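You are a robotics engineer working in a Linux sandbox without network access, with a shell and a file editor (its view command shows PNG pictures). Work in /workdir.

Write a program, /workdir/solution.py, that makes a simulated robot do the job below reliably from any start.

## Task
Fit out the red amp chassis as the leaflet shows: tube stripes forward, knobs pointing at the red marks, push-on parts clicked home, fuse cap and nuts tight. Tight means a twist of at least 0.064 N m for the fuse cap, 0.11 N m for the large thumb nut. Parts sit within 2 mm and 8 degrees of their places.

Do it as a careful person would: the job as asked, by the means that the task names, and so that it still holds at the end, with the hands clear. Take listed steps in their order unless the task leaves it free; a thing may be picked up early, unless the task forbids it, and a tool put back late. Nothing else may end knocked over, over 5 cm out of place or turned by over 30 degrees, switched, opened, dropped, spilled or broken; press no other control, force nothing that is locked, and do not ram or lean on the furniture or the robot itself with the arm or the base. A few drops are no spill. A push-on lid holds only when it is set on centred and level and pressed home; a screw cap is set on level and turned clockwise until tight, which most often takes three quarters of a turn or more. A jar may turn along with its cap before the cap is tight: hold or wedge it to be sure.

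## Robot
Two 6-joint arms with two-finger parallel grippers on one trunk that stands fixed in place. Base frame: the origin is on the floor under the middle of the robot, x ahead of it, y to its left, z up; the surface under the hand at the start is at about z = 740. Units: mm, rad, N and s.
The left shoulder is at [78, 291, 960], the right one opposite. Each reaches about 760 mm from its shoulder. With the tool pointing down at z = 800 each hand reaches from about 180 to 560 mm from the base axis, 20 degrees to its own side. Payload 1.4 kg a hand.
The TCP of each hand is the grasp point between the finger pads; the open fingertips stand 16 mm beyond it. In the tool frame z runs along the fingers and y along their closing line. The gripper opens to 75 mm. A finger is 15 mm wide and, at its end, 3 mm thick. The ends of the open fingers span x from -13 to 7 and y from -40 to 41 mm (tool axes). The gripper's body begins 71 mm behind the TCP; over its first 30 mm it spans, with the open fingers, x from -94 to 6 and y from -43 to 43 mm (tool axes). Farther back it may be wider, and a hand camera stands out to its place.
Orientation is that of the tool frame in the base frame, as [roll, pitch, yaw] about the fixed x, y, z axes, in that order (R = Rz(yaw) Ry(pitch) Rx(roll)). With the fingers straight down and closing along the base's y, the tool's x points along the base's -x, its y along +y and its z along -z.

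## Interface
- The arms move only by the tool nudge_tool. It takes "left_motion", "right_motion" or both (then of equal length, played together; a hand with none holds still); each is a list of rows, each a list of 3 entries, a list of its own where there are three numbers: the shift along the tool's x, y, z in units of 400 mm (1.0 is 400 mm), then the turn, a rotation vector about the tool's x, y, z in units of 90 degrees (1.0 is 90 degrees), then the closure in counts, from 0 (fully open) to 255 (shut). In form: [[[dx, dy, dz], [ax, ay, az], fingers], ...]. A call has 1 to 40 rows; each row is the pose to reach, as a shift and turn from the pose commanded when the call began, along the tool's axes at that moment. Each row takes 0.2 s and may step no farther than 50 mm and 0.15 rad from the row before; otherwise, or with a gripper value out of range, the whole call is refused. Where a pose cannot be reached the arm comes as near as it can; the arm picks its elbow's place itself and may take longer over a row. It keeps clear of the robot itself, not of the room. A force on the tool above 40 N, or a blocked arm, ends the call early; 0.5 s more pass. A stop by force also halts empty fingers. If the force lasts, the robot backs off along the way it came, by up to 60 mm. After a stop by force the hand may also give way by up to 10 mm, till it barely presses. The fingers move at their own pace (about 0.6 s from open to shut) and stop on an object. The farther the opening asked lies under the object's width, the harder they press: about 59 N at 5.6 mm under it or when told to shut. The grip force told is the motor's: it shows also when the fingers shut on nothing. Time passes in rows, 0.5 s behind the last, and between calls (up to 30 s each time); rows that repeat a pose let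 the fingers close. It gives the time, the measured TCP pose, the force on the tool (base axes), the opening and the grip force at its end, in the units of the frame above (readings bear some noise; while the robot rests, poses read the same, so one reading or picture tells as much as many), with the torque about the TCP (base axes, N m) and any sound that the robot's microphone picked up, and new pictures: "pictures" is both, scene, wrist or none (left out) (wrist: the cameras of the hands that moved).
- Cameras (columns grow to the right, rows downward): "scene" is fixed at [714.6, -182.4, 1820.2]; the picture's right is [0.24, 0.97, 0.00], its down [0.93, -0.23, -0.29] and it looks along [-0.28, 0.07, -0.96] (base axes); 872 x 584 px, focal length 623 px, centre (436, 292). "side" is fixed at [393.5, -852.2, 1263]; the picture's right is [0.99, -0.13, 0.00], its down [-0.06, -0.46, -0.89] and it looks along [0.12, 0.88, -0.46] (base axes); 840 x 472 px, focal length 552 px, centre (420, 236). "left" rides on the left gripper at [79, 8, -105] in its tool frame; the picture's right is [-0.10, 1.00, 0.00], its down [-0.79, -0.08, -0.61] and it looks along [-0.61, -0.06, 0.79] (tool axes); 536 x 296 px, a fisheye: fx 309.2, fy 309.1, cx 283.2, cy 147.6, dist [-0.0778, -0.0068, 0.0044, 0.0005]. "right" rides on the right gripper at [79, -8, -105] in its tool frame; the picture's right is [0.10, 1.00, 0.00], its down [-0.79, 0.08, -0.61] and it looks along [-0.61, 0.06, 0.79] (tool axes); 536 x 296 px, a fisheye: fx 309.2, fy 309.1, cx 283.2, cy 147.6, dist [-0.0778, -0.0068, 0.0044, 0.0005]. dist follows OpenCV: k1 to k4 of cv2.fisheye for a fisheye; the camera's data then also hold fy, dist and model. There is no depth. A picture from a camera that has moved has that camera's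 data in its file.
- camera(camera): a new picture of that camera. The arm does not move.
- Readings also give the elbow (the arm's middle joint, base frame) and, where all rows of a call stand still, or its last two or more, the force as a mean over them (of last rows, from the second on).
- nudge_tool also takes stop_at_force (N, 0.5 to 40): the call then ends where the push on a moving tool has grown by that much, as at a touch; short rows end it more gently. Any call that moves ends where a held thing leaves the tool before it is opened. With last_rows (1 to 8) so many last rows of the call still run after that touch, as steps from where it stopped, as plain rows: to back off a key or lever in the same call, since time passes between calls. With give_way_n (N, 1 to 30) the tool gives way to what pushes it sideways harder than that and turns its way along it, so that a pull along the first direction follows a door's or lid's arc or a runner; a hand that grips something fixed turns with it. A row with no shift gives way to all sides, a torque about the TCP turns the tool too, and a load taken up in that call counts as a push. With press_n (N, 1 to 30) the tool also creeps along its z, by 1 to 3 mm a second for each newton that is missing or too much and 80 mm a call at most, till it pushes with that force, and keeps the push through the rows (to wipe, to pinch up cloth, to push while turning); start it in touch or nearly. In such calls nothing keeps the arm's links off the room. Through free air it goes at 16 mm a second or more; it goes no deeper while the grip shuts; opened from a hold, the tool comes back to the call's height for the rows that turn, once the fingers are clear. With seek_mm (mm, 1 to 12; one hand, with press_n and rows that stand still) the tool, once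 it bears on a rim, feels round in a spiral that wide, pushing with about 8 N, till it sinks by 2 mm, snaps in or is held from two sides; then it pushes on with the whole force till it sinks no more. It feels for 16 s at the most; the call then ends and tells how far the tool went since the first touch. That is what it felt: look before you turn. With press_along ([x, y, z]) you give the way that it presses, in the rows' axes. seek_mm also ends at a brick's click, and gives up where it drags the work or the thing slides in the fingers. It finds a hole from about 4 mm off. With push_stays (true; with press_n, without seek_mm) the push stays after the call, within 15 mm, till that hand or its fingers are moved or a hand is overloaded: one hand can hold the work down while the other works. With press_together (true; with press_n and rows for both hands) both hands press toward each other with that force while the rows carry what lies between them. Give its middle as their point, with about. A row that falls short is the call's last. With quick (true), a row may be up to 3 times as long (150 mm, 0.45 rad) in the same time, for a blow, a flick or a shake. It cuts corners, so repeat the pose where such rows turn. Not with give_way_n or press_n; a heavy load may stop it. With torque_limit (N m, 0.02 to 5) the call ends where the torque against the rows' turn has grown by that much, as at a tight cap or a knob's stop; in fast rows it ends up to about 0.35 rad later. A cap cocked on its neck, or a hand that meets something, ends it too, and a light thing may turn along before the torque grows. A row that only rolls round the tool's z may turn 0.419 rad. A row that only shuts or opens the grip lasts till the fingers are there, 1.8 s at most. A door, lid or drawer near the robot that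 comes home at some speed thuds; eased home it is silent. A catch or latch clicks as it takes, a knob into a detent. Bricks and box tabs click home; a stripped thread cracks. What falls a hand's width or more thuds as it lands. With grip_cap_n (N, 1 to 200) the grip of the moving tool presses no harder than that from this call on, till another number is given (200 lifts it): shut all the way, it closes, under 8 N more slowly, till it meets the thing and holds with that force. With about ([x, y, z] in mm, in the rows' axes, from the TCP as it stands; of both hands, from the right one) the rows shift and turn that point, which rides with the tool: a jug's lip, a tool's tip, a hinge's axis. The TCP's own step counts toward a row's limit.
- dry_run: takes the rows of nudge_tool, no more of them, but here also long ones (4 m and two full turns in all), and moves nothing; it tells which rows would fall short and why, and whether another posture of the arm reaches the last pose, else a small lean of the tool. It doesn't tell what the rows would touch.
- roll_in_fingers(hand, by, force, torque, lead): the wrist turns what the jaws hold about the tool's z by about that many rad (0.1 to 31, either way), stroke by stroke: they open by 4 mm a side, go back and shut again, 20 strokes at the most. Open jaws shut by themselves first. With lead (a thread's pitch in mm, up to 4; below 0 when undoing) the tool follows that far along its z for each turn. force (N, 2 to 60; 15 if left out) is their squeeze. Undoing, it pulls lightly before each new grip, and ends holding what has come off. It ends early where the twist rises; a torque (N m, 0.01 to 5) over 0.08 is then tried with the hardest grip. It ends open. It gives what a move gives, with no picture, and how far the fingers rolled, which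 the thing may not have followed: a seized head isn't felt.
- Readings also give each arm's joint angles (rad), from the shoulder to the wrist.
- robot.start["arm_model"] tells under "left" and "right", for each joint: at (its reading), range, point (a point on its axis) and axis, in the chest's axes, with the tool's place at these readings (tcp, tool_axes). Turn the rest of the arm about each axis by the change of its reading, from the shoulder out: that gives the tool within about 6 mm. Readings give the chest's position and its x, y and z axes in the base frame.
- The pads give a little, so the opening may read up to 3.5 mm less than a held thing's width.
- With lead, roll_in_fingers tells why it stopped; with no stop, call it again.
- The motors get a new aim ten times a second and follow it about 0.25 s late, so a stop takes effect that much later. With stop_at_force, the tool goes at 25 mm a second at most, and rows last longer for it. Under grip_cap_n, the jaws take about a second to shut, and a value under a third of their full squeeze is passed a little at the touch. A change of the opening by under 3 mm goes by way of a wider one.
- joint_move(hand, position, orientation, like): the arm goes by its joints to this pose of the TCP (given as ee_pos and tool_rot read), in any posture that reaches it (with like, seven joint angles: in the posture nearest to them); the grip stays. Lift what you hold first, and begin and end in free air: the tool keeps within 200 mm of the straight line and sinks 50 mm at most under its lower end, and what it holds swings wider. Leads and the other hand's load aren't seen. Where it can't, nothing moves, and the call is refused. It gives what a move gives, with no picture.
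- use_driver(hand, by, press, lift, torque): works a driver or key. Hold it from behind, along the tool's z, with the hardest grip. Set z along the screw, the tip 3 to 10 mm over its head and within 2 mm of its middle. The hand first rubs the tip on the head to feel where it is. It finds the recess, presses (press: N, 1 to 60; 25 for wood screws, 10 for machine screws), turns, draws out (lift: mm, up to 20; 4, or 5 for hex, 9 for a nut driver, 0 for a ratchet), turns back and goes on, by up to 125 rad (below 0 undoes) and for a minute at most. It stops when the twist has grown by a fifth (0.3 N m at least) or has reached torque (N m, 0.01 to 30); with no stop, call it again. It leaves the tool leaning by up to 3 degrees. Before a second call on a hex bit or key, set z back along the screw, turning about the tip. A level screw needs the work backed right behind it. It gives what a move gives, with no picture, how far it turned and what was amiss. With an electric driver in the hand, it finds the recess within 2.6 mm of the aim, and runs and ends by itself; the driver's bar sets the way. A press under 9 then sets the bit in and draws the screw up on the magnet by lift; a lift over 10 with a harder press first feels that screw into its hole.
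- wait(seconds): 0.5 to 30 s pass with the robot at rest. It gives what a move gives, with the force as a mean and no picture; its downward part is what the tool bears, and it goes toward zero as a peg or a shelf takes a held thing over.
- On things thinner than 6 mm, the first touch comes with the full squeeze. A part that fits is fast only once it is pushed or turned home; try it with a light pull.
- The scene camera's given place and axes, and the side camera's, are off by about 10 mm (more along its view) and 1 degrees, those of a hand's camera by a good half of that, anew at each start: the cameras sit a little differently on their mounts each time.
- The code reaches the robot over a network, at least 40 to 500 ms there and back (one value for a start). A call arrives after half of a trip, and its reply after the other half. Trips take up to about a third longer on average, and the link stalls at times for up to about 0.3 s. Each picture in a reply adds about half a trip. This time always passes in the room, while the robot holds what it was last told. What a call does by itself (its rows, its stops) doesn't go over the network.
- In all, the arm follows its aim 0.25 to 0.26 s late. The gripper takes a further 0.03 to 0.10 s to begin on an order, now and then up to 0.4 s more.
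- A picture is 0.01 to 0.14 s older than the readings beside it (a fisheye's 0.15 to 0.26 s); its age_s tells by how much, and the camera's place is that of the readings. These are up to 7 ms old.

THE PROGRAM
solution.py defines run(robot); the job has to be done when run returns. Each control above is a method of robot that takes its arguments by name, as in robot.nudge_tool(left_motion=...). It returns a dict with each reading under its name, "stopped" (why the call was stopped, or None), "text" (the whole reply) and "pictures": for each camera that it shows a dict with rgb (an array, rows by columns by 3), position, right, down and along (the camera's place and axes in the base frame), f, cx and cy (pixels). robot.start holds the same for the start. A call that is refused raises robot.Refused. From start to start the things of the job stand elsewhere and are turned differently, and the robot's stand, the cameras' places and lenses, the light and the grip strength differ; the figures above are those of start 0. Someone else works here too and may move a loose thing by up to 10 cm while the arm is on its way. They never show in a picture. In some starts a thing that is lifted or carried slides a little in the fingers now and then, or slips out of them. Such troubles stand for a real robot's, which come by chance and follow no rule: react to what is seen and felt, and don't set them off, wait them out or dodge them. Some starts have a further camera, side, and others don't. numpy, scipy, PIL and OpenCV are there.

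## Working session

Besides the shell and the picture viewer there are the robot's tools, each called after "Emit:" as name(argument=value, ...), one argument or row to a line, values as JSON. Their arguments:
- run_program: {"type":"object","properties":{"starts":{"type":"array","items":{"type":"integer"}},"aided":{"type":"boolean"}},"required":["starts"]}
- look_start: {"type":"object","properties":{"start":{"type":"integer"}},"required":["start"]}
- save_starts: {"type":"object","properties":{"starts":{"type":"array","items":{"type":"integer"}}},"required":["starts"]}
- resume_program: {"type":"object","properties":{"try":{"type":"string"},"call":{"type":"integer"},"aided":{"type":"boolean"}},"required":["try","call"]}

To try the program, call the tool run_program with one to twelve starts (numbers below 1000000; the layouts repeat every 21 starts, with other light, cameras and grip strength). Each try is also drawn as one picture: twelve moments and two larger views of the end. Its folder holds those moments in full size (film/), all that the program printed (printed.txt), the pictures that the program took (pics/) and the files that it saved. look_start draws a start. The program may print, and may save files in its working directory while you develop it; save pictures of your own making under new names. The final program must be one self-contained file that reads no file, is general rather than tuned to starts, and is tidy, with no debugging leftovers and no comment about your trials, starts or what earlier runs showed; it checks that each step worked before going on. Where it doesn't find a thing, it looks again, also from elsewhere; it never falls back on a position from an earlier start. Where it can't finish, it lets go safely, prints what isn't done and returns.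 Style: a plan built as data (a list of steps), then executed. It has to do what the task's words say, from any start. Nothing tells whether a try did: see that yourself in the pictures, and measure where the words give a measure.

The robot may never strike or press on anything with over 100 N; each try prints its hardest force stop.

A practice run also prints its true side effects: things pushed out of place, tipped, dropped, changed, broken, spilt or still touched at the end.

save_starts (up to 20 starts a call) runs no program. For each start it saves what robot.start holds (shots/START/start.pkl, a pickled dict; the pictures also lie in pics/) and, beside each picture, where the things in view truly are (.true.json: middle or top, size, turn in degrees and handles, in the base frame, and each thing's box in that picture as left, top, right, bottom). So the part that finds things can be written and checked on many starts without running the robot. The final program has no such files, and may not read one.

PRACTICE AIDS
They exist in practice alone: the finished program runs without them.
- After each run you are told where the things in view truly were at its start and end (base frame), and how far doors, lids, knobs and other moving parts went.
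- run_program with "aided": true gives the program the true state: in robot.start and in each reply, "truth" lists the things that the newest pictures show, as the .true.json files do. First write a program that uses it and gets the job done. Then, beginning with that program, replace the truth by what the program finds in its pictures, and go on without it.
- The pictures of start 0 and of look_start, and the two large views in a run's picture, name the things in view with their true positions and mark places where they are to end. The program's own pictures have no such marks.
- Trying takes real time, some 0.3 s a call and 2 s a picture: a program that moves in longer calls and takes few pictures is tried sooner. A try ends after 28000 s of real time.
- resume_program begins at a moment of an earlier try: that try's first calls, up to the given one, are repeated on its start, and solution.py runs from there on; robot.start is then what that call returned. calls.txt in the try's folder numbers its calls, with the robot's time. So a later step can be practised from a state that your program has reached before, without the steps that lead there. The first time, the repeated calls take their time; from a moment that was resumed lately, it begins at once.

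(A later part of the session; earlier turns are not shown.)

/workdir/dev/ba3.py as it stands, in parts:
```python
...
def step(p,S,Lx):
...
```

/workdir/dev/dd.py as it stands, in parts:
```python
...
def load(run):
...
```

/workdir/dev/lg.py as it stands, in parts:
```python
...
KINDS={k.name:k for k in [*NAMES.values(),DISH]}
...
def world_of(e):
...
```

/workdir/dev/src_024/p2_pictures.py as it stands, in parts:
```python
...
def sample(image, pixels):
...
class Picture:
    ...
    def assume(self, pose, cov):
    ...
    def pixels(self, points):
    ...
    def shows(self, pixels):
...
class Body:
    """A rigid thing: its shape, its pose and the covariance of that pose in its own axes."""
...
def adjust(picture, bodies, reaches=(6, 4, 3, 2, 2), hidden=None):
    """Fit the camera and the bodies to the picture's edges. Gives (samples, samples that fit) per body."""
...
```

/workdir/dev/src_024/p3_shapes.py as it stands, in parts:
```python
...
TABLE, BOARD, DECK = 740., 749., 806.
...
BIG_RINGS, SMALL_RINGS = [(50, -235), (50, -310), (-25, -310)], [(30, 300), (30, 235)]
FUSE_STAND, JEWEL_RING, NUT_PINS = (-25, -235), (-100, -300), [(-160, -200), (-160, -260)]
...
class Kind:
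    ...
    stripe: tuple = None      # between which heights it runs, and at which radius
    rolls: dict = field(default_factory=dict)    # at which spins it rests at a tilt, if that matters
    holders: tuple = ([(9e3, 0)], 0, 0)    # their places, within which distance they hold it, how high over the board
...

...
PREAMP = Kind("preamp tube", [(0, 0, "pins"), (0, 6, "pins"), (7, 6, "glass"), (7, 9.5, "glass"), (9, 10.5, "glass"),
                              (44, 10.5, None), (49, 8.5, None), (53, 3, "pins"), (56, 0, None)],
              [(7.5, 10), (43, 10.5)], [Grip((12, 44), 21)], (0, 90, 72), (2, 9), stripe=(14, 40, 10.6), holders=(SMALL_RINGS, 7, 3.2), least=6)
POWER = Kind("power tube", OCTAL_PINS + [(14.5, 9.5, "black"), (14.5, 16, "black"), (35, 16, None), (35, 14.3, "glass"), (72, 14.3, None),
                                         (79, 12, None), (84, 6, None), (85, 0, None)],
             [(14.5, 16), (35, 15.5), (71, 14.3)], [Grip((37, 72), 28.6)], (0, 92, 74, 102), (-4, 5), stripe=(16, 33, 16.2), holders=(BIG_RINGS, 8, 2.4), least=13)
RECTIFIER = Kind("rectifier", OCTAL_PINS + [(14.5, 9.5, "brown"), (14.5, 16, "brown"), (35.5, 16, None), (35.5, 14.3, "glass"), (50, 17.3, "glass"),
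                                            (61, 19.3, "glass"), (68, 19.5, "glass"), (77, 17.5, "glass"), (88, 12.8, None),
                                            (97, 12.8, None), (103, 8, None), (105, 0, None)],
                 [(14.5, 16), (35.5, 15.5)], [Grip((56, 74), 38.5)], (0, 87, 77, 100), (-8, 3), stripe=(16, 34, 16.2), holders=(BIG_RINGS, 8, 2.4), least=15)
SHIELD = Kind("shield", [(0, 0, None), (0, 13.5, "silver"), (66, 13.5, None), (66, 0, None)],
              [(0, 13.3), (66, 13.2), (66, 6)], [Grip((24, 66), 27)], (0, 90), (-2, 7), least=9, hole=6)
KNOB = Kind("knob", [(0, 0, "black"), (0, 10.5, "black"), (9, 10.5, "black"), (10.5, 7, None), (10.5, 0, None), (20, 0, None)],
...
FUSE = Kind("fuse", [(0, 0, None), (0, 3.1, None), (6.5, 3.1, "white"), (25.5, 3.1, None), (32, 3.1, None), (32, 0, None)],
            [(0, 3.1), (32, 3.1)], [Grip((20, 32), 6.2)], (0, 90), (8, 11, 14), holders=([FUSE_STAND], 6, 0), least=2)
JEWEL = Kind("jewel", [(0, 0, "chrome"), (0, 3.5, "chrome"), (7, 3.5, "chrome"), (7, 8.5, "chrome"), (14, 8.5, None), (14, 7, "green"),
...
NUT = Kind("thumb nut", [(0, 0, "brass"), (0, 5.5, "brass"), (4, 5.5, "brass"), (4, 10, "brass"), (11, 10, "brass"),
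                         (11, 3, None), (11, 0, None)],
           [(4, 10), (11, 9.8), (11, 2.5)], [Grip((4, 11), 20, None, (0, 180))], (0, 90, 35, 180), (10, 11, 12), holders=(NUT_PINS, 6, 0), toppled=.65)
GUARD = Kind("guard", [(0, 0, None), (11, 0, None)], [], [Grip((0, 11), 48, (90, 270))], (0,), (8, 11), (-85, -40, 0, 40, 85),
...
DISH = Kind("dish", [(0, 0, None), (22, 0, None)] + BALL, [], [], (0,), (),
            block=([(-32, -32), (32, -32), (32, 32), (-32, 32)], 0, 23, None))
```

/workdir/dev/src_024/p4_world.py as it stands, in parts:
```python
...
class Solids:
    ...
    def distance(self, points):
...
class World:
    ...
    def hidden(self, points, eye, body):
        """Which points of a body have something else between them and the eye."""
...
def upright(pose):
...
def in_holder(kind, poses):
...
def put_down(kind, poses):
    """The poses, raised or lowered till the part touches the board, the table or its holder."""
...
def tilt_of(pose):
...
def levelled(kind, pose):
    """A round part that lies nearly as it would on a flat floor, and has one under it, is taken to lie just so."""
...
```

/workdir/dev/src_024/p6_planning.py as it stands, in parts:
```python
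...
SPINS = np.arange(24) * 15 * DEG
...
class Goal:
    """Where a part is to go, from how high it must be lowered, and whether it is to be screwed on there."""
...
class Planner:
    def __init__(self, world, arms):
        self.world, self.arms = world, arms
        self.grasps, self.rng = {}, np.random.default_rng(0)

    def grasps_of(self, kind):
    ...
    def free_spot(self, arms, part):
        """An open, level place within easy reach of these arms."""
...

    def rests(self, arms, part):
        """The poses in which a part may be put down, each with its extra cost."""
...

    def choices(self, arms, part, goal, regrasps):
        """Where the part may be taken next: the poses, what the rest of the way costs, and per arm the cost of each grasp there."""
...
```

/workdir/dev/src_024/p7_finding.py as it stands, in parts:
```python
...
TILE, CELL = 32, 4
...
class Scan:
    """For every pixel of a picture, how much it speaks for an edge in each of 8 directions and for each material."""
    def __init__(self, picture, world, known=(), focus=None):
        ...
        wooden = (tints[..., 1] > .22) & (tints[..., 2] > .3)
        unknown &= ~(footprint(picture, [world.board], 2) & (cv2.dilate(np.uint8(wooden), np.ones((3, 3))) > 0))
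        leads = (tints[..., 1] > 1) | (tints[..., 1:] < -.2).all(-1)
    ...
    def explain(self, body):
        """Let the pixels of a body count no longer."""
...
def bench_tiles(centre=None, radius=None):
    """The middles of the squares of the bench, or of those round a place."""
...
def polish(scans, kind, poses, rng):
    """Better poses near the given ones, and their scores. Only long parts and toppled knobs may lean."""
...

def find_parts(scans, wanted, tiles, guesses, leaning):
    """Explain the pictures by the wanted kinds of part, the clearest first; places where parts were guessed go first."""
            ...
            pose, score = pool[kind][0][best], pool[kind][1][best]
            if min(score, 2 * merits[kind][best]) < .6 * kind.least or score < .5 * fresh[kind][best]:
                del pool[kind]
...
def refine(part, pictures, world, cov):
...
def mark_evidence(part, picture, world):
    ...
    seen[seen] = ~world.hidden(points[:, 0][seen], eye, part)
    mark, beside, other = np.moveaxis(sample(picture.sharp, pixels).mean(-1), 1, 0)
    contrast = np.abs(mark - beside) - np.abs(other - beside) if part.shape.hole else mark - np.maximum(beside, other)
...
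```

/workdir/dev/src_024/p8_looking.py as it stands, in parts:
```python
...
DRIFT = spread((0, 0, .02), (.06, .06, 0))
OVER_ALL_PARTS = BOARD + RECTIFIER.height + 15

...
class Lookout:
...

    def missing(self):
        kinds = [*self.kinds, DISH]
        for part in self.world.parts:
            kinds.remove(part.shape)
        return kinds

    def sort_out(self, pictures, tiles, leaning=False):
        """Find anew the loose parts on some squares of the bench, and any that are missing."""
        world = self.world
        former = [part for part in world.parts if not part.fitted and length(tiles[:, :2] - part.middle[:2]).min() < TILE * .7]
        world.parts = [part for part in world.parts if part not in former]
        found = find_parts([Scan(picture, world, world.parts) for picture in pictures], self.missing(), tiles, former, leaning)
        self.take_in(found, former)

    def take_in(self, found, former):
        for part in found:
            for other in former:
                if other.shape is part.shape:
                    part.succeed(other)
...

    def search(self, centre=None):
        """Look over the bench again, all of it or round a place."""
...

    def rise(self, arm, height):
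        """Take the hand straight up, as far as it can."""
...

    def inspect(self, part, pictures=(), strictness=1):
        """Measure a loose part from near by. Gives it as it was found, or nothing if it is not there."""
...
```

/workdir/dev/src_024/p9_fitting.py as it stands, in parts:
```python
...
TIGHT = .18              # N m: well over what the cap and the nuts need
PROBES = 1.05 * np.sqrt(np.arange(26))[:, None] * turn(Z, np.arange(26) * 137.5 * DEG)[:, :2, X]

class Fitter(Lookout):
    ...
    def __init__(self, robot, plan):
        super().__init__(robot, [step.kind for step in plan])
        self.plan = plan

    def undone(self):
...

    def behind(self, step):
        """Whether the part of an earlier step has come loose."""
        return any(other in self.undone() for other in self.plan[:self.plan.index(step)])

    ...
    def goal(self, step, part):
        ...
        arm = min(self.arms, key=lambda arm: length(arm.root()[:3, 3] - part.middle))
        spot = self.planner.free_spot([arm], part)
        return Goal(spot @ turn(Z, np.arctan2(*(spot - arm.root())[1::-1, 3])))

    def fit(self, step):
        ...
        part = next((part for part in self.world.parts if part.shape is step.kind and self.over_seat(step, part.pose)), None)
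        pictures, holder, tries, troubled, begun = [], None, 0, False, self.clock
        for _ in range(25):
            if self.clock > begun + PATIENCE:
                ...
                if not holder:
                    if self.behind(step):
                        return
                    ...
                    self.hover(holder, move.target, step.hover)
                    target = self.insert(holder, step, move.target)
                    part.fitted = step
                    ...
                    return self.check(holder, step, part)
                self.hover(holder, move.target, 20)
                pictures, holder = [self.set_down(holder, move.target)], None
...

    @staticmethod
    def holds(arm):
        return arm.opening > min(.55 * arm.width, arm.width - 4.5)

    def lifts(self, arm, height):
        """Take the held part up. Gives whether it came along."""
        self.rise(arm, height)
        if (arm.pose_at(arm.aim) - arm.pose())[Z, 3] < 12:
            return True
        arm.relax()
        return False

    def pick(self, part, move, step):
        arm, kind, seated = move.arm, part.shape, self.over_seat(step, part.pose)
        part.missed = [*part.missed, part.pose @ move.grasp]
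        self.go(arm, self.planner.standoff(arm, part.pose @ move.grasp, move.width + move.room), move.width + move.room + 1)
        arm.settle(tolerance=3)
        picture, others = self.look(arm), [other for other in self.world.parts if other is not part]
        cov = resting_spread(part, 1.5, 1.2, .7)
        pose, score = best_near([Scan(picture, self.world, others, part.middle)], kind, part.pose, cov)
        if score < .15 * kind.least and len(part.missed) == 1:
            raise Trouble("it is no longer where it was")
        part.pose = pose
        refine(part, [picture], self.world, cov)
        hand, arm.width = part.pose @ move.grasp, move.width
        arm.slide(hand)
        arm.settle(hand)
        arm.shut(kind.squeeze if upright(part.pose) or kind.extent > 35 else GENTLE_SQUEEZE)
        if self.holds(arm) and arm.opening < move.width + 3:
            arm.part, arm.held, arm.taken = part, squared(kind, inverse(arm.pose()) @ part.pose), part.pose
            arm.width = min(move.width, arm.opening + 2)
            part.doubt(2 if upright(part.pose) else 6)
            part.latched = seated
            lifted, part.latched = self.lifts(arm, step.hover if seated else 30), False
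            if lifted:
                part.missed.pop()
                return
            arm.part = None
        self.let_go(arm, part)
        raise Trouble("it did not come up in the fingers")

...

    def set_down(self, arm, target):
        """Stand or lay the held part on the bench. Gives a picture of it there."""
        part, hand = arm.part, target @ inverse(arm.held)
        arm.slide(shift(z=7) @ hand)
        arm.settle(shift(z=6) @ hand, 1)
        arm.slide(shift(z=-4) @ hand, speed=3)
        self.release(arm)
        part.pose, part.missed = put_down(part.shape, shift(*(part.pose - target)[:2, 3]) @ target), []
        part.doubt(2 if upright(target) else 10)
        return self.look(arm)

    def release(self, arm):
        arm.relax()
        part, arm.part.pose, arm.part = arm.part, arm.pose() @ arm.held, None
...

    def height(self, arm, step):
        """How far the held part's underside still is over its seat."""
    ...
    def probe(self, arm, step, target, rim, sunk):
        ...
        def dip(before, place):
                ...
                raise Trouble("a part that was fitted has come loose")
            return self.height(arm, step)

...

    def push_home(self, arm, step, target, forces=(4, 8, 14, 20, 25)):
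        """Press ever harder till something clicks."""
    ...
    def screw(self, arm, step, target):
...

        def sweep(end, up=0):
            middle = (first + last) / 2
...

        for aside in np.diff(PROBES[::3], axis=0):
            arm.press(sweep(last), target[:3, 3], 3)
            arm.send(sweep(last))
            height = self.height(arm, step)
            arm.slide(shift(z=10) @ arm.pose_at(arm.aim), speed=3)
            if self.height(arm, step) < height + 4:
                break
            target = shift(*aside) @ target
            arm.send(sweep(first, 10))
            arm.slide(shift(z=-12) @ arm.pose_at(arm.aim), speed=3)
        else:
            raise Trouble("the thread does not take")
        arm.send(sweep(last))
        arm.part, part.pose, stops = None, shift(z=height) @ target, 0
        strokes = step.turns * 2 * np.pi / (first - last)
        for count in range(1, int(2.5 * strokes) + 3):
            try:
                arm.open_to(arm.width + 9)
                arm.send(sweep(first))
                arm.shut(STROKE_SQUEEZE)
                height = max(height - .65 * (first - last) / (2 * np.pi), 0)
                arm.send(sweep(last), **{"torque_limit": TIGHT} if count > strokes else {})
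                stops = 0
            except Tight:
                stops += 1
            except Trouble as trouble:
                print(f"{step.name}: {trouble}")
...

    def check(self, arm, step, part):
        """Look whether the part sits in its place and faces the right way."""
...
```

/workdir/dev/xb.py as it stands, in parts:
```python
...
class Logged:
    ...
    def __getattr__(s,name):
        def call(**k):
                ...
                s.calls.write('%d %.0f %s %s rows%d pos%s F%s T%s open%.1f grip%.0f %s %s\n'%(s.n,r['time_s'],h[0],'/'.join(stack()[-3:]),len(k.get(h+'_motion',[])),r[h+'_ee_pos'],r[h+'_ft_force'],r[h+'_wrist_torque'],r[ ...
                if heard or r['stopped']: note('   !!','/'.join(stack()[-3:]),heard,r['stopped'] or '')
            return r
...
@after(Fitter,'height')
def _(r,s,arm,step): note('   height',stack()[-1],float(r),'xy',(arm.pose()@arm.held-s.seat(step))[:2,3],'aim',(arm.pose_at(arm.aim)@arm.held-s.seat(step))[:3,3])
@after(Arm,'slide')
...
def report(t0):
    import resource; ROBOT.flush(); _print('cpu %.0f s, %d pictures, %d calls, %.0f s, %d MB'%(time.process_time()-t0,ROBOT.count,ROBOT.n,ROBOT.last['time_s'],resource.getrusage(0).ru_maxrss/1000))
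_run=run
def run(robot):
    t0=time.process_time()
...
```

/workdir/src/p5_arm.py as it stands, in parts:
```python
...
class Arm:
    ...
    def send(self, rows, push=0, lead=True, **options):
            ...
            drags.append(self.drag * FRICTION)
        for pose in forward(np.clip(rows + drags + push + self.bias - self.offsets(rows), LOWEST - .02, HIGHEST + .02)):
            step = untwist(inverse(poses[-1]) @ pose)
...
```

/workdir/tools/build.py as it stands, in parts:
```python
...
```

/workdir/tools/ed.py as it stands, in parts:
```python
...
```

```bash
cd /workdir; cat > /tmp/e2.py <<'EOF'
from ed import *
sub('p5','LOWEST - .02, HIGHEST + .02','LOWEST + .003, HIGHEST - .003')
sub('p1','import re\n','import re\nfrom collections import Counter\n')
# finder
sub('p7','def find_parts(scans, wanted, tiles, guesses, leaning):','def find_parts(scans, wanted, tiles, guesses, leaning, strictness=.6):')
sub('p7','< .6 * kind.least or','< strictness * kind.least or')
sub('p7','(cv2.dilate(np.uint8(wooden), np.ones((3, 3))) > 0))','(cv2.dilate(np.uint8(wooden), np.ones((5, 5))) > 0))')
sub('p3','least=2)','least=1.3)')
between('p8','    def missing(self):','    def take_in(','''    def missing(self):
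        return list((Counter([*self.kinds, DISH]) - Counter(part.shape for part in self.world.parts)).elements())

    def loose(self, kind):
        """The loose parts of a kind, the easiest to take first."""
        parts = [part for part in self.world.parts if part.shape is kind and not part.fitted]
        return sorted(parts, key=self.planner.effort) if len(parts) > 1 else parts

    def sort_out(self, pictures, tiles, leaning=False):
        """Find anew the loose parts on some squares of the bench, and any that are missing. Gives what is left to explain."""
        world = self.world
        former = [part for part in world.parts if not part.fitted and length(tiles[:, :2] - part.middle[:2]).min() < TILE * .7]
        world.parts = [part for part in world.parts if part not in former]
        scans = [Scan(picture, world, world.parts) for picture in pictures]
        self.take_in(find_parts(scans, self.missing(), tiles, former, leaning), former)
        return scans

''')
between('p8','    def search(self','    def rise(','''    def search(self, kind, centre, tried):
        """Look over the bench again, all of it or round a place. Gives what may be parts of a kind, but none where one was tried."""
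        tiles, pictures = bench_tiles(centre, 125), []
        if self.busy:
            self.rise(self.busy, OVER_ALL_PARTS - self.busy.pose()[Z, 3])
        for arm in sorted(self.arms, key=lambda arm: arm is not self.busy):
            self.explore(arm, tiles, pictures)
        self.park()
        scans = self.sort_out([*pictures, self.overview()], tiles, True)
        suspects = self.loose(kind) + find_parts(scans, [kind] * (1 if centre is not None else 4), tiles, [], True, .35)
        refuted = [part for part in suspects if any(length(part.middle - place) < 12 for place in tried)]
        self.world.parts = [part for part in self.world.parts if part not in refuted]
        return [part for part in suspects if part not in refuted]

''')
between('p8','    def inspect(self',None,'''    def inspect(self, part, pictures=()):
        """Measure a loose part from near by. Gives it as it was found, or nothing if it is not there."""
        world, kind, pictures, centre = self.world, part.shape, list(pictures), part.middle
        arm = min(self.arms, key=lambda arm: length(arm.root()[:3, 3] - centre) - 60 * (arm is self.busy))
        world.parts += [part] * (part not in world.parts)
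        near = [other for other in world.parts if length(other.middle - centre) < 45 and not other.fitted and other.shape is not DISH]
        for count in (2, 3):
            while len(pictures) < count:
                pictures.append(self.look_closely(arm, part, pictures))
            rest = [other for other in world.parts if other not in near]
            found = find_parts([Scan(picture, world, rest, centre) for picture in pictures], [other.shape for other in near],
                               bench_tiles(centre, 32), near, count > 2)
            same = min((other for other in found if other.shape is kind), key=lambda other: length(other.middle - centre), default=None)
            if same and same.score > CLEAR * kind.least and length(same.middle - centre) < 15:
                break
        world.parts = rest
        self.take_in([other for other in found if other is same or other.score > other.shape.least], near)
        if not same:
            return None
        same.pose = levelled(kind, same.pose)
        refine(same, pictures, world, resting_spread(same, 3, 2, .8))
        for _ in range(2):
            if not same.known and same.score > kind.least:
                pictures.append(self.look_closely(arm, same, pictures))
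                refine(same, pictures[-1:], world, same.cov)
        return same

    def find(self, kind, favourite=None, pictures=()):
        """A loose part of this kind, freshly measured; one that does not show clearly only if searching brings up no better."""
        world, tried, doubtful = self.world, [], []
        suspects = [favourite] * (favourite in world.parts) if favourite else self.loose(kind)[:1]
        centre = next((part.middle for part in [favourite, *suspects] if part and part.score > CLEAR * kind.least), None)
        for trust in (CLEAR, 1.25, 1, .8, .6)[centre is None and not suspects:]:
            for suspect in suspects:
                try:
                    part = self.inspect(suspect, pictures if suspect is favourite else ())
                except Blocked:
                    part = suspect
                    part.score = min(part.score, .9 * kind.least)
                if part and part.score > CLEAR * kind.least:
                    return part
                tried.append((part or suspect).middle)
                doubtful += [part] * bool(part)
                world.parts = [other for other in world.parts if other is not part]
            best = max(doubtful, key=lambda part: part.score, default=None)
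            if best and best.score > trust * kind.least:
                world.parts.append(best)
                return best
            suspects, centre = self.search(kind, centre, tried), None
        raise Lost(f"cannot find a {kind.name}")
''')
sub('p8','OVER_ALL_PARTS = BOARD','CLEAR = 1.6              # times its least score, and a part shows clearly\nOVER_ALL_PARTS = BOARD')
# stands
sub('p6','''        self.grasps, self.rng = {}, np.random.default_rng(0)
''','''        self.grasps, self.rings, self.rng = {}, list(BIG_RINGS), np.random.default_rng(0)
''')
between('p6','    def rests(self','    def choices(','''    def stand(self, arms, part):
        """Where to stand a part upright; a big tube, which easily falls, in a free ring."""
        if part.shape in (POWER, RECTIFIER) and all(arm.side < 0 for arm in arms):
            solids = self.world.solids([self.world.floor, self.world.board, part])
            rooms = [solids.distance([(*ring, BOARD + up) for up in (10, 60)]).min() for ring in self.rings]
            if max(rooms, default=0) > 28:
                return shift(*self.rings[np.argmax(np.minimum(rooms, 60) - np.array(self.rings)[:, X] / 5)], BOARD)
        return self.free_spot(arms, part)

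    def rests(self, arms, part):
        """The poses in which a part may be put down, each with its extra cost."""
        kind, spots = part.shape, (self.stand(arms, part), self.free_spot(arms, part))
        tilts = kind.tilts if 180 in kind.tilts else kind.tilts[:2]
        return [(put_down(kind, spots[tilt > 0] @ turn(Z, angle) @ turn(Y, tilt * DEG) @ shift(*-kind.middle)), min(tilt, 2))
                for tilt in tilts for angle in (SPINS[::2] if tilt % 180 else [0])]

''')
sub('p9','''        spot = self.planner.free_spot([arm], part)
        return Goal(spot @''','''        spot = put_down(part.shape, self.planner.stand([arm], part))
        return Goal(spot @''')
sub('p9','''        self.plan = plan
''','''        self.plan, self.step = plan, None
''')
sub('p9','''    def behind(self, step):
        """Whether the part of an earlier step has come loose."""
        return any(other in self.undone() for other in self.plan[:self.plan.index(step)])''','''    def behind(self):
        """Whether the part of an earlier step has come loose."""
        return any(step in self.undone() for step in self.plan[:self.plan.index(self.step)])''')
sub('p9','self.behind(step)','self.behind()',0)
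sub('p9','''        pictures, holder, tries, troubled, begun = [], None, 0, False, self.clock
''','''        pictures, holder, tries, troubled, begun, self.step = [], None, 0, False, self.clock, step
''')
sub('p9','target = self.insert(holder, step, move.target)','target = self.insert(holder, move.target, step.rims)')
sub('p9','self.hover(holder, move.target, 20)','self.hover(holder, move.target, 25)')
between('p9','    def set_down(','        self.release(arm)\n        part.pose, part.missed','''    def set_down(self, arm, target):
        """Stand or lay the held part on the bench or in a ring. Gives a picture of it there."""
        part, grasp = arm.part, inverse(arm.held)
        if part.shape in (POWER, RECTIFIER) and in_holder(part.shape, target):
            rings = self.planner.rings
            self.planner.rings = [ring for ring in rings if length(target[:2, 3] - ring) > 10]
            target = self.insert(arm, target, RING_RIMS)
            self.planner.rings = rings
        else:
            arm.slide(shift(z=7) @ target @ grasp)
            arm.settle(shift(z=6) @ target @ grasp, 1)
        arm.slide(shift(z=-4) @ target @ grasp, speed=3)
''')
between('p9','    def height(self','    def push_home(','''    @staticmethod
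    def height(arm, target):
        """How far the held part's underside still is over its target."""
        hull = arm.part.shape.hull
        return carry(arm.pose() @ arm.held, hull[hull[:, Z] == 0])[:, Z].max() - target[Z, 3]

    def insert(self, arm, target, rims):
        """Lower the held part into its place, finding the way in at each rim. Gives the target as it was felt."""
        above, arm.clicked = shift(z=rims[0][0] + 4) @ target @ inverse(arm.held), False
        if not upright(arm.taken):
            arm.shut(arm.part.shape.squeeze)
        arm.slide(above)
        for _ in range(2):
            arm.settle(above)
            self.look(arm)
            if length((arm.pose() @ arm.held - target)[:2, 3]) < .8:
                break
        for rim, sunk in rims:
            target = self.probe(arm, target, rim, sunk)
        return target

    def probe(self, arm, target, rim, sunk):
        """Dip the held part at places ever farther from its target, till it sinks past a rim."""
        kind, grasp, rests = arm.part.shape, inverse(arm.held), []

        def dip(before, place):
            level = np.median(rests) if rests else rim
            bottom = min(level - 7, sunk - 3)
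            stops = [(before, level + 3)] * 2 + [(place, height) for height in (level + 3, level + 3, level + .5, level - 3, bottom, bottom)]
            arm.send(arm.solve(np.array([shift(*xy, height) @ target @ grasp for xy, height in stops])))
            if self.behind():
                raise Trouble("a part that was fitted has come loose")
            return self.height(arm, target)

        arm.slide(shift(z=rim + 4) @ target @ grasp, speed=6)
        for before, place in zip(np.vstack([PROBES[:1], PROBES]), PROBES):
            rests.append(dip(before, place))
            if arm.clicked or rests[-1] < sunk:
                return shift(*place) @ target
            if len(rests) >= 7 and np.ptp(rests) > (rim - sunk) / 2:
                deepest = PROBES[:len(rests)][np.array(rests) < min(rests) + np.ptp(rests) / 4].mean(0)
                dip(place, deepest)
                return shift(*deepest) @ target
        if kind.hole and rim > kind.middle[Z]:
            arm.part.odds = arm.part.odds - (3, 0)
        raise Trouble("it does not find its way in")

''')
sub('p9','self.height(arm, step)','self.height(arm, target)',0)
sub('p9','PROBES = 1.05','RING_RIMS = [(14.5, 7)]\nPROBES = 1.05')
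between('p9','        arm.send(sweep(last))\n        arm.part, part.pose, stops','    def check(','''        arm.send(sweep(last))
        arm.part, part.pose, stops, turns = None, shift(z=height) @ target, 0, 0
        for _ in range(int(2 * step.turns * 2 * np.pi / (first - last)) + 4):
            try:
                arm.open_to(arm.width + 9)
                arm.send(sweep(first))
                arm.shut(STROKE_SQUEEZE)
                arm.send(sweep(last), torque_limit=TIGHT * (1 + stops / 3 * (turns < .6 * step.turns)))
                stops = 0
            except Tight:
                stops += 1
            except Trouble as trouble:
                print(f"{step.name}: {trouble}")
            stroke = (first - angle()) / (2 * np.pi)
            turns, height = turns + stroke, max(height - .65 * stroke, 0)
            tight = stops >= (2 if turns > .6 * step.turns else 4)
            if tight:
                break
        arm.relax()
        self.let_go(arm, part)
        if not tight:
            raise Trouble("it does not get tight")

''')
between('p9','        def sweep(end, up=0):','        for aside in np.diff','''        def angle():
            middle = (first + last) / 2
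            return middle + heading(turn(Z, -middle) @ inverse(target) @ arm.pose_at(arm.aim) @ inverse(grasp))

        def sweep(end, up=0):
            angles = np.linspace(angle(), end, int(abs(end - angle()) / .125) + 2)
            return arm.solve(shift(z=height + up) @ target @ turn(Z, angles) @ grasp)

''')
sub('p9','''            if self.height(arm, target) < height + 4:
                break
''','''            if height < step.turns / 10 - 1:
                part.pose, arm.held = part.pose @ FLIP, arm.held @ FLIP
                raise Trouble("it slides over its thread")
            if self.height(arm, target) < height + 4:
                break
''') if 0 else None
EOF
PYTHONPATH=tools python3 /tmp/e2.py; grep -n "BIG_RINGS =" src/*; cat dev/b2.py; sed -i "s/def _(r,s,arm,step): note('   height',stack()\[-1\],float(r),'xy',(arm.pose()@arm.held-s.seat(step))\[:2,3\],'aim',(arm.pose_at(arm.aim)@arm.held-s.seat(step))\[:3,3\])/def _(r,arm,T): note('   height',stack()[-1],float(r),'xy',(arm.pose()@arm.held-T)[:2,3],'aim',(arm.pose_at(arm.aim)@arm.held-T)[:3,3])\nFitter.height=staticmethod(Fitter.height)/" dev/xb.py; sed -i "s/if heard or r\['stopped'\]: note('   !!','\/'.join(stack()\[-3:\]),heard,r\['stopped'\] or '')/short=re.findall(r'out of reach[^\\\\n]*',r['text'])\n                if heard or r['stopped'] or short: note('   !!','\/'.join(stack()[-3:]),heard,r['stopped'] or '',short or '')/" dev/xb.py; grep -n "short" dev/xb.py; python3 tools/build.py
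```

```text
"""b2.py [starts] : close-look benchmark: scores of true and false suspects"""
from b1 import *
def one(f):
    cv2.setNumThreads(1); out=[]; seen=[]
    for name,centre,E,res in pickle.load(open(f,'rb')):
        kind=KINDS[name]; T=[(length(m-centre),m,t) for k,m,t in truths(E) if k is kind]; d,m,t=min(T,key=lambda x:x[0],default=(999,None,None)); true=d<25
        if true and t<3 and on_board(m) and kind is not JEWEL or kind is GUARD: continue
        if true and t<3 and kind in(POWER,RECTIFIER): continue
        if sum(k is kind and length(c-centre)<25 for k,c in seen)>=2: continue
        seen.append((kind,centre)); w=world_of(E[-1]); P=[picture(e) for e in E]
        near=[o for o in w.parts if length(o.middle-centre)<45 and not o.fitted and o.shape is not DISH]
        if not any(o.shape is kind for o in near): continue
        rest=[o for o in w.parts if o not in near]; t0=time.process_time()
        S=[Scan(p,w,rest,centre) for p in P]; found=find_parts(S,[o.shape for o in near],bench_tiles(centre,32),near,len(P)>2)
        same=min((o for o in found if o.shape is kind),key=lambda o:length(o.middle-centre),default=None)
        ok=bool(same and true and length(same.middle-m)<8)
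        out.append((name,true,ok,same.score if same else 0,len(P),os.path.basename(f)[2:-4],centre.round(),t,same and round(tilt_of(same.pose)/DEG),E[0]['i']))
    return out
if __name__=='__main__':
    F=sorted(glob.glob('/workdir/dev/bench/i_*.pkl')); F=[f for f in F if len(sys.argv)<2 or f[:-4].split('_')[-1] in sys.argv[1:]]
    with mp.Pool(2) as pool: R=[r for o in pool.imap(one,F) for r in o]
    pickle.dump(R,open('/tmp/b2.pkl','wb'))
    for name in sorted({r[0] for r in R}):
        print(name,'least',KINDS[name].least)
        print('   true ',' '.join('%.0f%s'%(r[3],'' if abs(r[8]-r[7])<15 or name=='shield' else '(t%d/%d %s)'%(r[8],r[7],r[5])) for r in sorted(R,key=lambda r:r[3]) if r[0]==name and r[2]))
        print('   wrong',' '.join('%.0f(%s #%d)'%(r[3],r[5],r[9]) for r in sorted(R,key=lambda r:r[3]) if r[0]==name and r[1] and not r[2]))
        print('   false',' '.join('%.0f'%r[3]+('(%s #%d %d,%d)'%(r[5],r[9],*r[6][:2]) if r[3]>KINDS[name].least else '') for r in sorted(R,key=lambda r:r[3]) if r[0]==name and not r[1]))
38:                short=re.findall(r'out of reach[^\n]*',r['text'])
39:                if heard or r['stopped'] or short: note('   !!','/'.join(stack()[-3:]),heard,r['stopped'] or '',short or '')
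```

```bash
cd /workdir; grep -n "BIG_RINGS" src/p3* | head -2; cat dev/b1.py dev/mkbench.py; sed -n 1,60p src/p2_pictures.py
```

```text
9:BIG_RINGS, SMALL_RINGS = [(50, -235), (50, -310), (-25, -310)], [(30, 300), (30, 235)]
65:    for places, outer, inner, top in ((BIG_RINGS, 18.9, 10, 765.9), (SMALL_RINGS, 13.8, 6.7, 759.6)):
"""b1.py [names...] : survey benchmark"""
from lg import *
import time,os,multiprocessing as mp
def truths(E):
    c=E[-1]['c']; T=[]
    for e in E:
        for t in e['truth']:
            k=kind_of(t['name'])
            if k and not any(k is o and length(np.array(t['centre'])-c-m)<8 for o,m,_ in T): T.append((k,np.array(t['centre'])-c,t['tilt']))
    return T
def one(f):
    cv2.setNumThreads(1)
    E=pickle.load(open(f,'rb')); last=[e for e in E if 'parts' in e][-1]; w=world_of(last); w.parts=[]
    kinds=[s.kind for s in PLAN]+[DISH]; P=[picture(e) for e in E]; t0=time.process_time()
    found=find_parts([Scan(p,w,w.parts) for p in P],kinds,bench_tiles(),[],False); T=truths(E); s=''; used=set(); bad=0
    for p in found:
        if p.shape is DISH: continue
        c=[(length(m-p.middle),j) for j,(k,m,_) in enumerate(T) if k is p.shape]; d,j=min(c,default=(99,None))
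        if d<15:
            used.add(j)
            if d>6 or p.score<2*p.shape.least or abs(tilt_of(p.pose)/DEG-T[j][2])>12 and not(p.shape is SHIELD): s+=f" | {p.shape.name} s{p.score:.0f} d{d:.0f} t{tilt_of(p.pose)/DEG:.0f}/{T[j][2]}"
        elif p.shape is not NUT or p.score<25: s+=f" | FALSE {p.shape.name} {p.middle[:2].round()} s{p.score:.0f}"; bad+=1
    for j,(k,m,t) in enumerate(T):
        if j not in used: s+=f" | MISS {k.name} {m[:2].round()} t{t}"; bad+=1
    return os.path.basename(f)[2:-4]+' %.0fs'%(time.process_time()-t0)+s.replace('. ',' ').replace('.]',']'),bad
if __name__=='__main__':
    F=sorted(glob.glob('/workdir/dev/bench/s_*.pkl')); F=[f for f in F if len(sys.argv)<2 or f[:-4].split('_')[-1] in sys.argv[1:]]; n=0
    with mp.Pool(2) as pool:
        for s,bad in pool.imap(one,F): print(s,flush=True); n+=bad
    print('bad',n)
"""mkbench.py RUN... : cut surveys and inspections out of logs into dev/bench"""
from lg import *
import os,re
def slim(e): return {k:v for k,v in e.items() if k not in('read',)}
for run in sys.argv[1:]:
  for d in sorted(glob.glob('/workdir/runs/%03d_start*'%int(run))):
    start=int(d.split('start')[1])
    if not os.path.exists(d+'/log.pkl') or not os.path.exists(d+'/trace.txt'): continue
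    groups=[]; cur=[]
    for line in open(d+'/trace.txt'):
        m=re.search(r'pic (\d+) \w+ (\S+)',line)
        if m: cur=cur+[int(m[1])] if m[2].startswith('inspect') else [int(m[1])] if 'set_down' in m[2] else []
        m=re.search(r'inspected ([a-z ]+)\[([^\]]*)\] t(\d+) y(-?\d+) -> (.*)',line)
        if m:
            if len(cur)>1: groups.append((m[1],np.array(m[2].split(),float),cur[:3],m[5]))
            cur=[]
    need={i for g in groups[:45] for i in g[2]}; E={}; S=[]
    for e in entries(run,start):
        if e['tag'].startswith('begin') and 'M' in e: S.append(slim(e))
        elif e['i'] in need: E[e['i']]=slim(e)
    if S and any('parts' in e for e in S): pickle.dump(S,open('/workdir/dev/bench/s_%02d_%d.pkl'%(start%21,start),'wb'))
    G=[(k,c,[E[i] for i in ii],res) for k,c,ii,res in groups[:45] if all(i in E and 'parts' in E[i] for i in ii)]
    if G: pickle.dump(G,open('/workdir/dev/bench/i_%02d_%d.pkl'%(start%21,start),'wb'))
# ---------------------------------------------------------------- pictures and edge fitting

COLOURS = dict(red=(110, 35, 28), cream=(190, 175, 115), white=(205, 190, 150), board=(85, 88, 88), mat=(118, 122, 122),
               ring=(175, 115, 58), wood=(185, 150, 90), black=(25, 22, 18), mark=(190, 40, 25),
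               ink=(90, 80, 55), shade=(60, 35, 22), bark=(110, 70, 32), hole=(45, 28, 15),
               finger=(45, 42, 32), behind=(150, 130, 90), paper=(205, 185, 145))
POINT, TANGENT, INWARD, CONTRAST, WIDTH = slice(0, 3), slice(3, 6), slice(6, 9), slice(9, 12), 12


def tone(rgb):
    return np.log(np.asarray(rgb, np.float32) + 12)


def edges(points, tangent, inward, inside=None, outside=None, width=0):
    """Samples of a step between two colours (any two, if none is named) or, with a width, of a line."""
    points = np.atleast_2d(points)
    samples = np.zeros((len(points), 13))
    samples[:, POINT], samples[:, TANGENT], samples[:, INWARD], samples[:, WIDTH] = points, tangent, inward, width
    if inside:
        samples[:, CONTRAST] = tone(COLOURS[inside]) - tone(COLOURS[outside])
    return samples


def straight(start, end, inward, inside=None, outside=None, step=8, width=0):
    start, way = np.array(start, float), np.subtract(end, start)
    count = max(1, round(length(way) / step))
    return edges(start + (np.arange(count)[:, None] + .5) / count * way, unit(way), inward, inside, outside, width)


def spokes(count, first=0):
    angles = first + np.arange(count) * 2 * np.pi / count
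    return np.c_[np.cos(angles), np.sin(angles), np.zeros(count)]


def circle(centre, radius, inside=None, outside=None, count=20):
    out = spokes(count)
    return edges(centre + radius * out, np.cross([0, 0, 1], out), -out, inside, outside)


def sample(image, pixels):
    grid = pixels.reshape(-1, 2).astype(np.float32)
    grid = np.pad(grid, ((0, -len(grid) % 512), (0, 0))).reshape(-1, 512, 2)
    if not len(grid):
        return np.zeros(pixels.shape[:-1] + image.shape[2:], np.float32)
    values = cv2.remap(image, grid, None, cv2.INTER_LINEAR, borderMode=cv2.BORDER_REPLICATE)
    return values.reshape((-1,) + image.shape[2:])[:pixels.size // 2].reshape(pixels.shape[:-1] + image.shape[2:])


class Picture:
    """One picture, its lens and the present estimate of its camera's pose."""

    def __init__(self, data):
        self.rgb, self.focal, self.fisheye = data["rgb"], data["f"], list(data.get("dist", []))
        self.centre = np.array([data["cx"], data["cy"]])
        self.told = framed(np.transpose([data["right"], data["down"], data["along"]]), data["position"])
        self.size = np.array(self.rgb.shape[1::-1])
        self.sharp = cv2.GaussianBlur(tone(self.rgb), (0, 0), .6)
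        self.covered = np.zeros(self.rgb.shape[:2], np.uint8)
        self.assume(self.told, spread(1, 12))
```

```bash
cd /workdir; python3 tools/build.py; cat > dev/b3.py <<'EOF'
"""b3.py : collect stripe samples of close looks (upright tubes) -> /tmp/b3.pkl ; nuts with equal priors"""
from b1 import *
def one(f):
    cv2.setNumThreads(1); out=[]; n=0
    for name,centre,E,res in pickle.load(open(f,'rb')):
        kind=KINDS[name]
        if kind not in(PREAMP,NUT): continue
        T=[(length(np.array(t['centre'])-e['c']-centre),t) for e in E for t in e['truth'] if kind_of(t['name']) is kind]; d,t=min(T,key=lambda x:x[0],default=(999,None))
        if kind is PREAMP and (d>15 or t['tilt']>3): continue
        n+=kind is PREAMP
        if kind is PREAMP and n>8: continue
        w=world_of(E[-1]); P=[picture(e) for e in E]
        near=[o for o in w.parts if length(o.middle-centre)<45 and not o.fitted and o.shape is not DISH]
        if not any(o.shape is kind for o in near): continue
        rest=[o for o in w.parts if o not in near]
        S=[Scan(p,w,rest,centre) for p in P]
        if kind is NUT:
            r=[]
            for tilt in(0,180):
                pose=put_down(NUT,shift(*centre)@turn(Y,tilt*DEG)@shift(*-NUT.middle)); pose=put_down(NUT,pose)
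                r.append(polish(S,NUT,np.array([pose]*2),np.random.default_rng(0))[1].max())
            print('nut',os.path.basename(f),centre.round(),'true',t['tilt'] if d<15 else '?','scores %.1f %.1f'%tuple(r),flush=True); continue
        found=find_parts(S,[o.shape for o in near],bench_tiles(centre,32),near,False)
        same=min((o for o in found if o.shape is kind),key=lambda o:length(o.middle-centre),default=None)
        if not same or tilt_of(same.pose)>.1: continue
        w.parts=rest+found; refine(same,P,w,resting_spread(same,3,2,.8)); est=heading(same.pose)
        same.pose=shift(*same.pose[:3,3])@turn(Z,(t['yaw']+90)*DEG)
        for p,e in zip(P,E):
            p=copy.copy(p); p.assume(p.pose,spread(.05,.7)); adjust(p,[Body(kind,same.pose,spread(1e-3,1e-2))],(3,2,2)); eye=p.pose[:3,3]
            points,clarity=mark_places(same,eye); pixels=p.pixels(points); seen=p.shows(pixels).all(1)&(clarity>0)[:,None]; seen[seen]=~w.hidden(points[:,0][seen],eye,same)
            c=p.pixels(same.middle[None])[0].astype(int); crop=np.pad(p.rgb,((60,60),(60,60),(0,0)))[max(c[1]+10,0):c[1]+110,max(c[0]+25,0):c[0]+95]
            out.append(dict(f=os.path.basename(f)[2:-4],i=e['i'],v=sample(p.sharp,pixels),seen=seen,clarity=clarity,est=est,true=heading(same.pose),crop=crop,dist=length(eye-same.middle),mark=pixels[0,0]-c+(35,50)))
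    return out
if __name__=='__main__':
    F=sorted(glob.glob('/workdir/dev/bench/i_*.pkl'))
    with mp.Pool(1) as pool: R=[r for o in pool.imap(one,F) for r in o]
    pickle.dump(R,open('/tmp/b3.pkl','wb')); print(len(R))
EOF
cd dev; nohup python3 b3.py > /tmp/b3.out 2>&1 &
cd /workdir; cat > dev/s1.py <<'EOF'
SUBSETS={273:[4,5,6],275:[4,7,8,9],276:[4,5,6,11],277:[4,11],281:[4,11,9],282:[4,5,6,11],283:[0,1,4,11],285:[4,5,6,11],286:[4,5,6,9],289:[4,10,12],290:[4,7,8,9],293:[4,11]}
EOF
python3 tools/build.py dev/xb.py dev/x12.py dev/s1.py; timeout 400 python3 dev/mock.py 273 "[4]" 2>&1 | tail -12
```

```text
FAILED rectifier TypeError('Fitter.height() takes 2 positional arguments but 3 were given')
ENDED ValueError("Step(name='rectifier', kind=Kind(name='rectifier', profile=[(0, 0, 'pins'), (0, 9.5, 'pins'), (14.5, 9.5, 'brown'), (14.5, 16, 'brown'), (35.5, 16, None), (35.5, 14.3, 'glass'), (50, 17.3, 'glass'), (61, 19.3, 'glass'), (68, 19.5, 'glass'), (77, 17.5, 'glass'), (88, 12.8, None), (97, 12.8, None), (103, 8, None), (105, 0, None)], rims=[(14.5, 16), (35.5, 15.5)], grips=[Grip(band=(56, 74), width=38.5, spins=None, slants=(0, 130))], tilts=(0, 87, 77, 100), depths=(-8, 3), asides=(0,), block=None, lines=(), holes=(), stripe=(16, 34, 16.2), rolls={}, holders=([(50, -235), (50, -310), (-25, -310)], 8, 2.4), toppled=0.95, squeeze=45, least=15, hole=0), place=(-10.2, -103.0, 806.5), hover=29, rims=[(15.5, 8.4)], fasten=<function Fitter.click at 0x7f6b6eddfba0>, turns=0) is not in list")
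not done [4]
cpu 77 s, 46 pictures, 114 calls, 257 s, 341 MB
```

```bash
cd /workdir; cat > /tmp/e3.py <<'EOF'
from ed import *
sub('p9','kind, grasp, rests = arm.part.shape, inverse(arm.held), []','kind, grasp, rests, undone = arm.part.shape, inverse(arm.held), [], self.undone()')
sub('p9','''            if self.behind():
                raise Trouble("a part that''','''            if self.undone() != undone:
                raise Trouble("a part that''')
EOF
PYTHONPATH=tools python3 /tmp/e3.py; grep -n "height" dev/mock.py; cat /tmp/b3.out
```

```text
48:_h=Fitter.height
49:Fitter.height=lambda s,arm,step:_h(s,arm,step) if stack()[-1]!='screw' else 3
nut i_00_126.pkl [-152. -236.  754.] true ? scores 21.4 13.0
nut i_00_147.pkl [-153. -235.  754.] true ? scores 19.9 11.2
nut i_00_252.pkl [-153. -236.  754.] true ? scores 24.1 7.7
nut i_00_252.pkl [-220. -215.  746.] true 0 scores 16.8 7.3
nut i_01_127.pkl [-172. -223.  754.] true 0 scores 19.8 13.4
nut i_01_148.pkl [-172. -224.  754.] true 0 scores 14.9 14.2
nut i_01_253.pkl [-173. -223.  754.] true 0 scores 23.1 15.9
nut i_01_253.pkl [-159. -260.  754.] true ? scores 26.8 16.0
nut i_03_255.pkl [-129. -267.  754.] true ? scores 35.7 17.2
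nut i_03_255.pkl [-163. -144.  754.] true 0 scores 26.9 18.2
nut i_04_256.pkl [-200. -146.  754.] true 0 scores 19.8 14.6
nut i_04_256.pkl [-201. -146.  754.] true ? scores -16.8 -16.2
nut i_04_256.pkl [-118. -288.  754.] true 0 scores 26.5 9.6
nut i_06_258.pkl [-137. -220.  754.] true ? scores 24.8 10.8
nut i_06_258.pkl [-194. -188.  754.] true 0 scores 23.9 8.7
nut i_06_258.pkl [-161. -175.  754.] true 180 scores 12.6 15.1
nut i_07_112.pkl [-116. -260.  754.] true ? scores 23.9 12.3
nut i_07_112.pkl [-153. -182.  754.] true 0 scores 18.9 10.1
nut i_07_112.pkl [ -25. -235.  754.] true ? scores -0.5 0.1
nut i_07_112.pkl [-100. -300.  754.] true ? scores 0.4 1.5
nut i_07_112.pkl [ -25. -235.  754.] true ? scores -0.2 -0.5
nut i_07_112.pkl [-100. -300.  754.] true ? scores -1.0 0.5
nut i_07_112.pkl [-100. -300.  754.] true ? scores -0.2 1.4
nut i_07_112.pkl [-100. -300.  754.] true ? scores -0.6 1.2
nut i_07_112.pkl [ -25. -235.  754.] true ? scores -0.5 0.0
nut i_07_112.pkl [-100. -301.  754.] true ? scores -1.5 1.7
nut i_07_112.pkl [  39. -304.  759.] true ? scores -0.1 0.6
nut i_08_260.pkl [-199. -164.  754.] true 0 scores 24.6 12.3
nut i_08_260.pkl [-174. -276.  754.] true ? scores 23.8 14.5
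nut i_19_124.pkl [-144. -290.  754.] true ? scores 24.4 9.1
nut i_19_124.pkl [-228. -184.  746.] true 0 scores 13.9 9.8
nut i_19_124.pkl [-144.   58.  759.] true ? scores -4.5 -2.8
nut i_19_124.pkl [-148.   58.  759.] true ? scores -2.9 -3.2
nut i_19_124.pkl [-100. -300.  754.] true ? scores -0.3 -0.2
nut i_19_124.pkl [-101. -300.  754.] true ? scores 0.5 0.9
nut i_19_124.pkl [-100. -299.  754.] true ? scores 0.1 0.4
174
```

```bash
cd /workdir; cat > /tmp/e4.py <<'EOF'
from ed import *
sub('p3','holders=(NUT_PINS, 6, 0), toppled=.65)','holders=(NUT_PINS, 6, 0), toppled=.9)')
sub('p9','''            if self.height(arm, target) < height + 4:
                break
''','''            if height < step.rims[0][1] - 4.5:
                raise Trouble("it slides past its thread")
            if self.height(arm, target) < height + 4:
                break
''')
EOF
PYTHONPATH=tools python3 /tmp/e4.py; sed -i "s/^Fitter.height=lambda s,arm,step:_h(s,arm,step) if/Fitter.height=lambda s,arm,step:_h(arm,step) if/" dev/mock.py; cat > dev/b4.py <<'EOF'
import pickle,numpy as np
np.set_printoptions(precision=2,suppress=True,linewidth=200)
R=pickle.load(open('/tmp/b3.pkl','rb'))
def contrast(r,w,q=4):
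    mark,beside,other=np.moveaxis(r['v']@np.array(w,'f'),1,0); c=mark-np.maximum(beside,other); seen=r['seen']
    c=np.sort(np.where(seen,c,np.inf),1)[np.arange(len(seen)),seen.sum(1)//q]
    return np.where(seen.mean(1)>.4,np.nan_to_num(c,posinf=0),np.nan)
idx=np.r_[-2:3]
for name,w,q in(('mean',(1/3,)*3,4),('mean med',(1/3,)*3,2),('red',(1,0,0),4),('1.5r-.5b',(1.5,0,-.5),4),('2r-b',(2,0,-1),4),('2r-b med',(2,0,-1),2),('r-b',(1,0,-1),2)):
    T=[];F=[];by={}
    for r in R:
        c=contrast(r,w,q); cl=r['clarity']
        if cl[0]>.5 and not np.isnan(c[idx]).all(): T.append(np.nanmax(c[idx])); by.setdefault(r['f'],[]).append(T[-1])
        off=c[6:-5][cl[6:-5]>.5]
        if len(off) and not np.isnan(off).all(): F.append(np.nanmax(off))
    T=np.array(T);F=np.array(F); print(name,len(T),'true pct 3,10,25,50',np.percentile(T,(3,10,25,50)),'false max pct 50,75,90,97',np.percentile(F,(50,75,90,97)),'auc %.3f'%(T[:,None]>F).mean())
    if name in('mean','1.5r-.5b'): print('   ',{k:np.round(v,2).tolist() for k,v in by.items() if min(v)<.2})
EOF
python3 dev/b4.py;  python3 tools/build.py dev/xb.py dev/x12.py dev/s1.py; timeout 400 python3 dev/mock.py 273 "[4,14]" 2>&1 | tail -12 | cut -c1-300
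```

```text
mean 41 true pct 3,10,25,50 [-0.11  0.01  0.08  0.29] false max pct 50,75,90,97 [-0.03 -0.02 -0.01  0.01] auc 0.922
    {'00_252': [0.1899999976158142, 0.4399999976158142, 0.33000001311302185], '01_253': [0.25, 0.28999999165534973, 0.18000000715255737, 0.23999999463558197], '03_108': [-0.10000000149011612], '04_256': [0.029999999329447746, 0.41999998688697815, 0.1599999964237213, 0.05999999865889549], '05_257': [0.3100000023841858, -0.10999999940395355, 0.10999999940395355, -0.1599999964237213, -0.009999999776482582, 0.07000000029802322], '06_258': [0.5400000214576721, 0.05000000074505806, 0.07999999821186066, 0.17000000178813934], '08_260': [0.47999998927116394, 0.07999999821186066, 0.4099999964237213], '09_156': [0.009999999776482582, 0.4699999988079071, 0.4300000071525574], '10_157': [0.11999999731779099, 0.009999999776482582, 0.28999999165534973]}
mean med 41 true pct 3,10,25,50 [-0.08  0.08  0.2   0.38] false max pct 50,75,90,97 [-0.02 -0.01  0.    0.03] auc 0.944
red 41 true pct 3,10,25,50 [-0.09  0.02  0.16  0.3 ] false max pct 50,75,90,97 [-0.03 -0.02 -0.01  0.02] auc 0.929
1.5r-.5b 41 true pct 3,10,25,50 [-0.05  0.04  0.23  0.33] false max pct 50,75,90,97 [-0.04 -0.03 -0.01  0.02] auc 0.950
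    {'01_253': [0.3499999940395355, 0.36000001430511475, 0.1599999964237213, 0.23000000417232513], '03_108': [-0.20999999344348907], '05_257': [0.2800000011920929, -0.05999999865889549, 0.20000000298023224, -0.009999999776482582, 0.07999999821186066, 0.1899999976158142], '09_156': [0.03999999910593033, 0.46000000834465027, 0.36000001430511475], '10_157': [0.15000000596046448, 0.009999999776482582, 0.3100000023841858]}
2r-b 41 true pct 3,10,25,50 [-0.02  0.07  0.25  0.37] false max pct 50,75,90,97 [-0.05 -0.03 -0.01  0.01] auc 0.965
2r-b med 41 true pct 3,10,25,50 [0.05 0.28 0.38 0.51] false max pct 50,75,90,97 [-0.03 -0.01  0.    0.03] auc 0.973
r-b 41 true pct 3,10,25,50 [-0.01  0.    0.01  0.05] false max pct 50,75,90,97 [0.   0.01 0.02 0.02] auc 0.850
not done []
cpu 86 s, 52 pictures, 171 calls, 387 s, 342 MB
```

```bash
cd /workdir; cat > /tmp/e5.py <<'EOF'
from ed import *
between('p7','    mark, beside, other = np.moveaxis(sample',None,'''    colour, share, full, lowest = part.shape.marking
    mark, beside, other = np.moveaxis(sample(picture.sharp, pixels) @ np.float32(colour), 1, 0)
    contrast = np.abs(mark - beside) - np.abs(other - beside) if part.shape.hole else mark - np.maximum(beside, other)
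    contrast = np.sort(np.where(seen, contrast, np.inf), 1)[np.arange(len(seen)), (seen.sum(1) * share).astype(int)]
    contrast = np.nan_to_num(contrast, posinf=0) / full
    return clarity * (seen.mean(1) > .4) * np.clip(lowest + (6 - lowest) * contrast, lowest, 6 + np.maximum(contrast, 0))
''')
sub('p3','''    rolls: dict =''','''    marking: tuple = (GREY, .25, .7, -3)   # a mark's colour, the share of it that may be faint, its full contrast, the log odds without it
    rolls: dict =''')
sub('p3','stripe=(14, 40, 10.6),','stripe=(14, 40, 10.6), marking=((2, 0, -1), .5, .16, -3),')
sub('p3','least=9, hole=6)','least=9, hole=6, marking=(GREY, .5, .2, -1.5))')
sub('p3','BIG_RINGS, SMALL_RINGS =','GREY = (1 / 3, 1 / 3, 1 / 3)\nBIG_RINGS, SMALL_RINGS =')
EOF
PYTHONPATH=tools python3 /tmp/e5.py; python3 tools/build.py dev/xb.py dev/x12.py dev/s1.py; timeout 400 python3 dev/mock.py 283 "[0,2]" 2>&1 | tail -5 | cut -c1-300
```

```text
not done []
cpu 93 s, 52 pictures, 139 calls, 303 s, 342 MB
```

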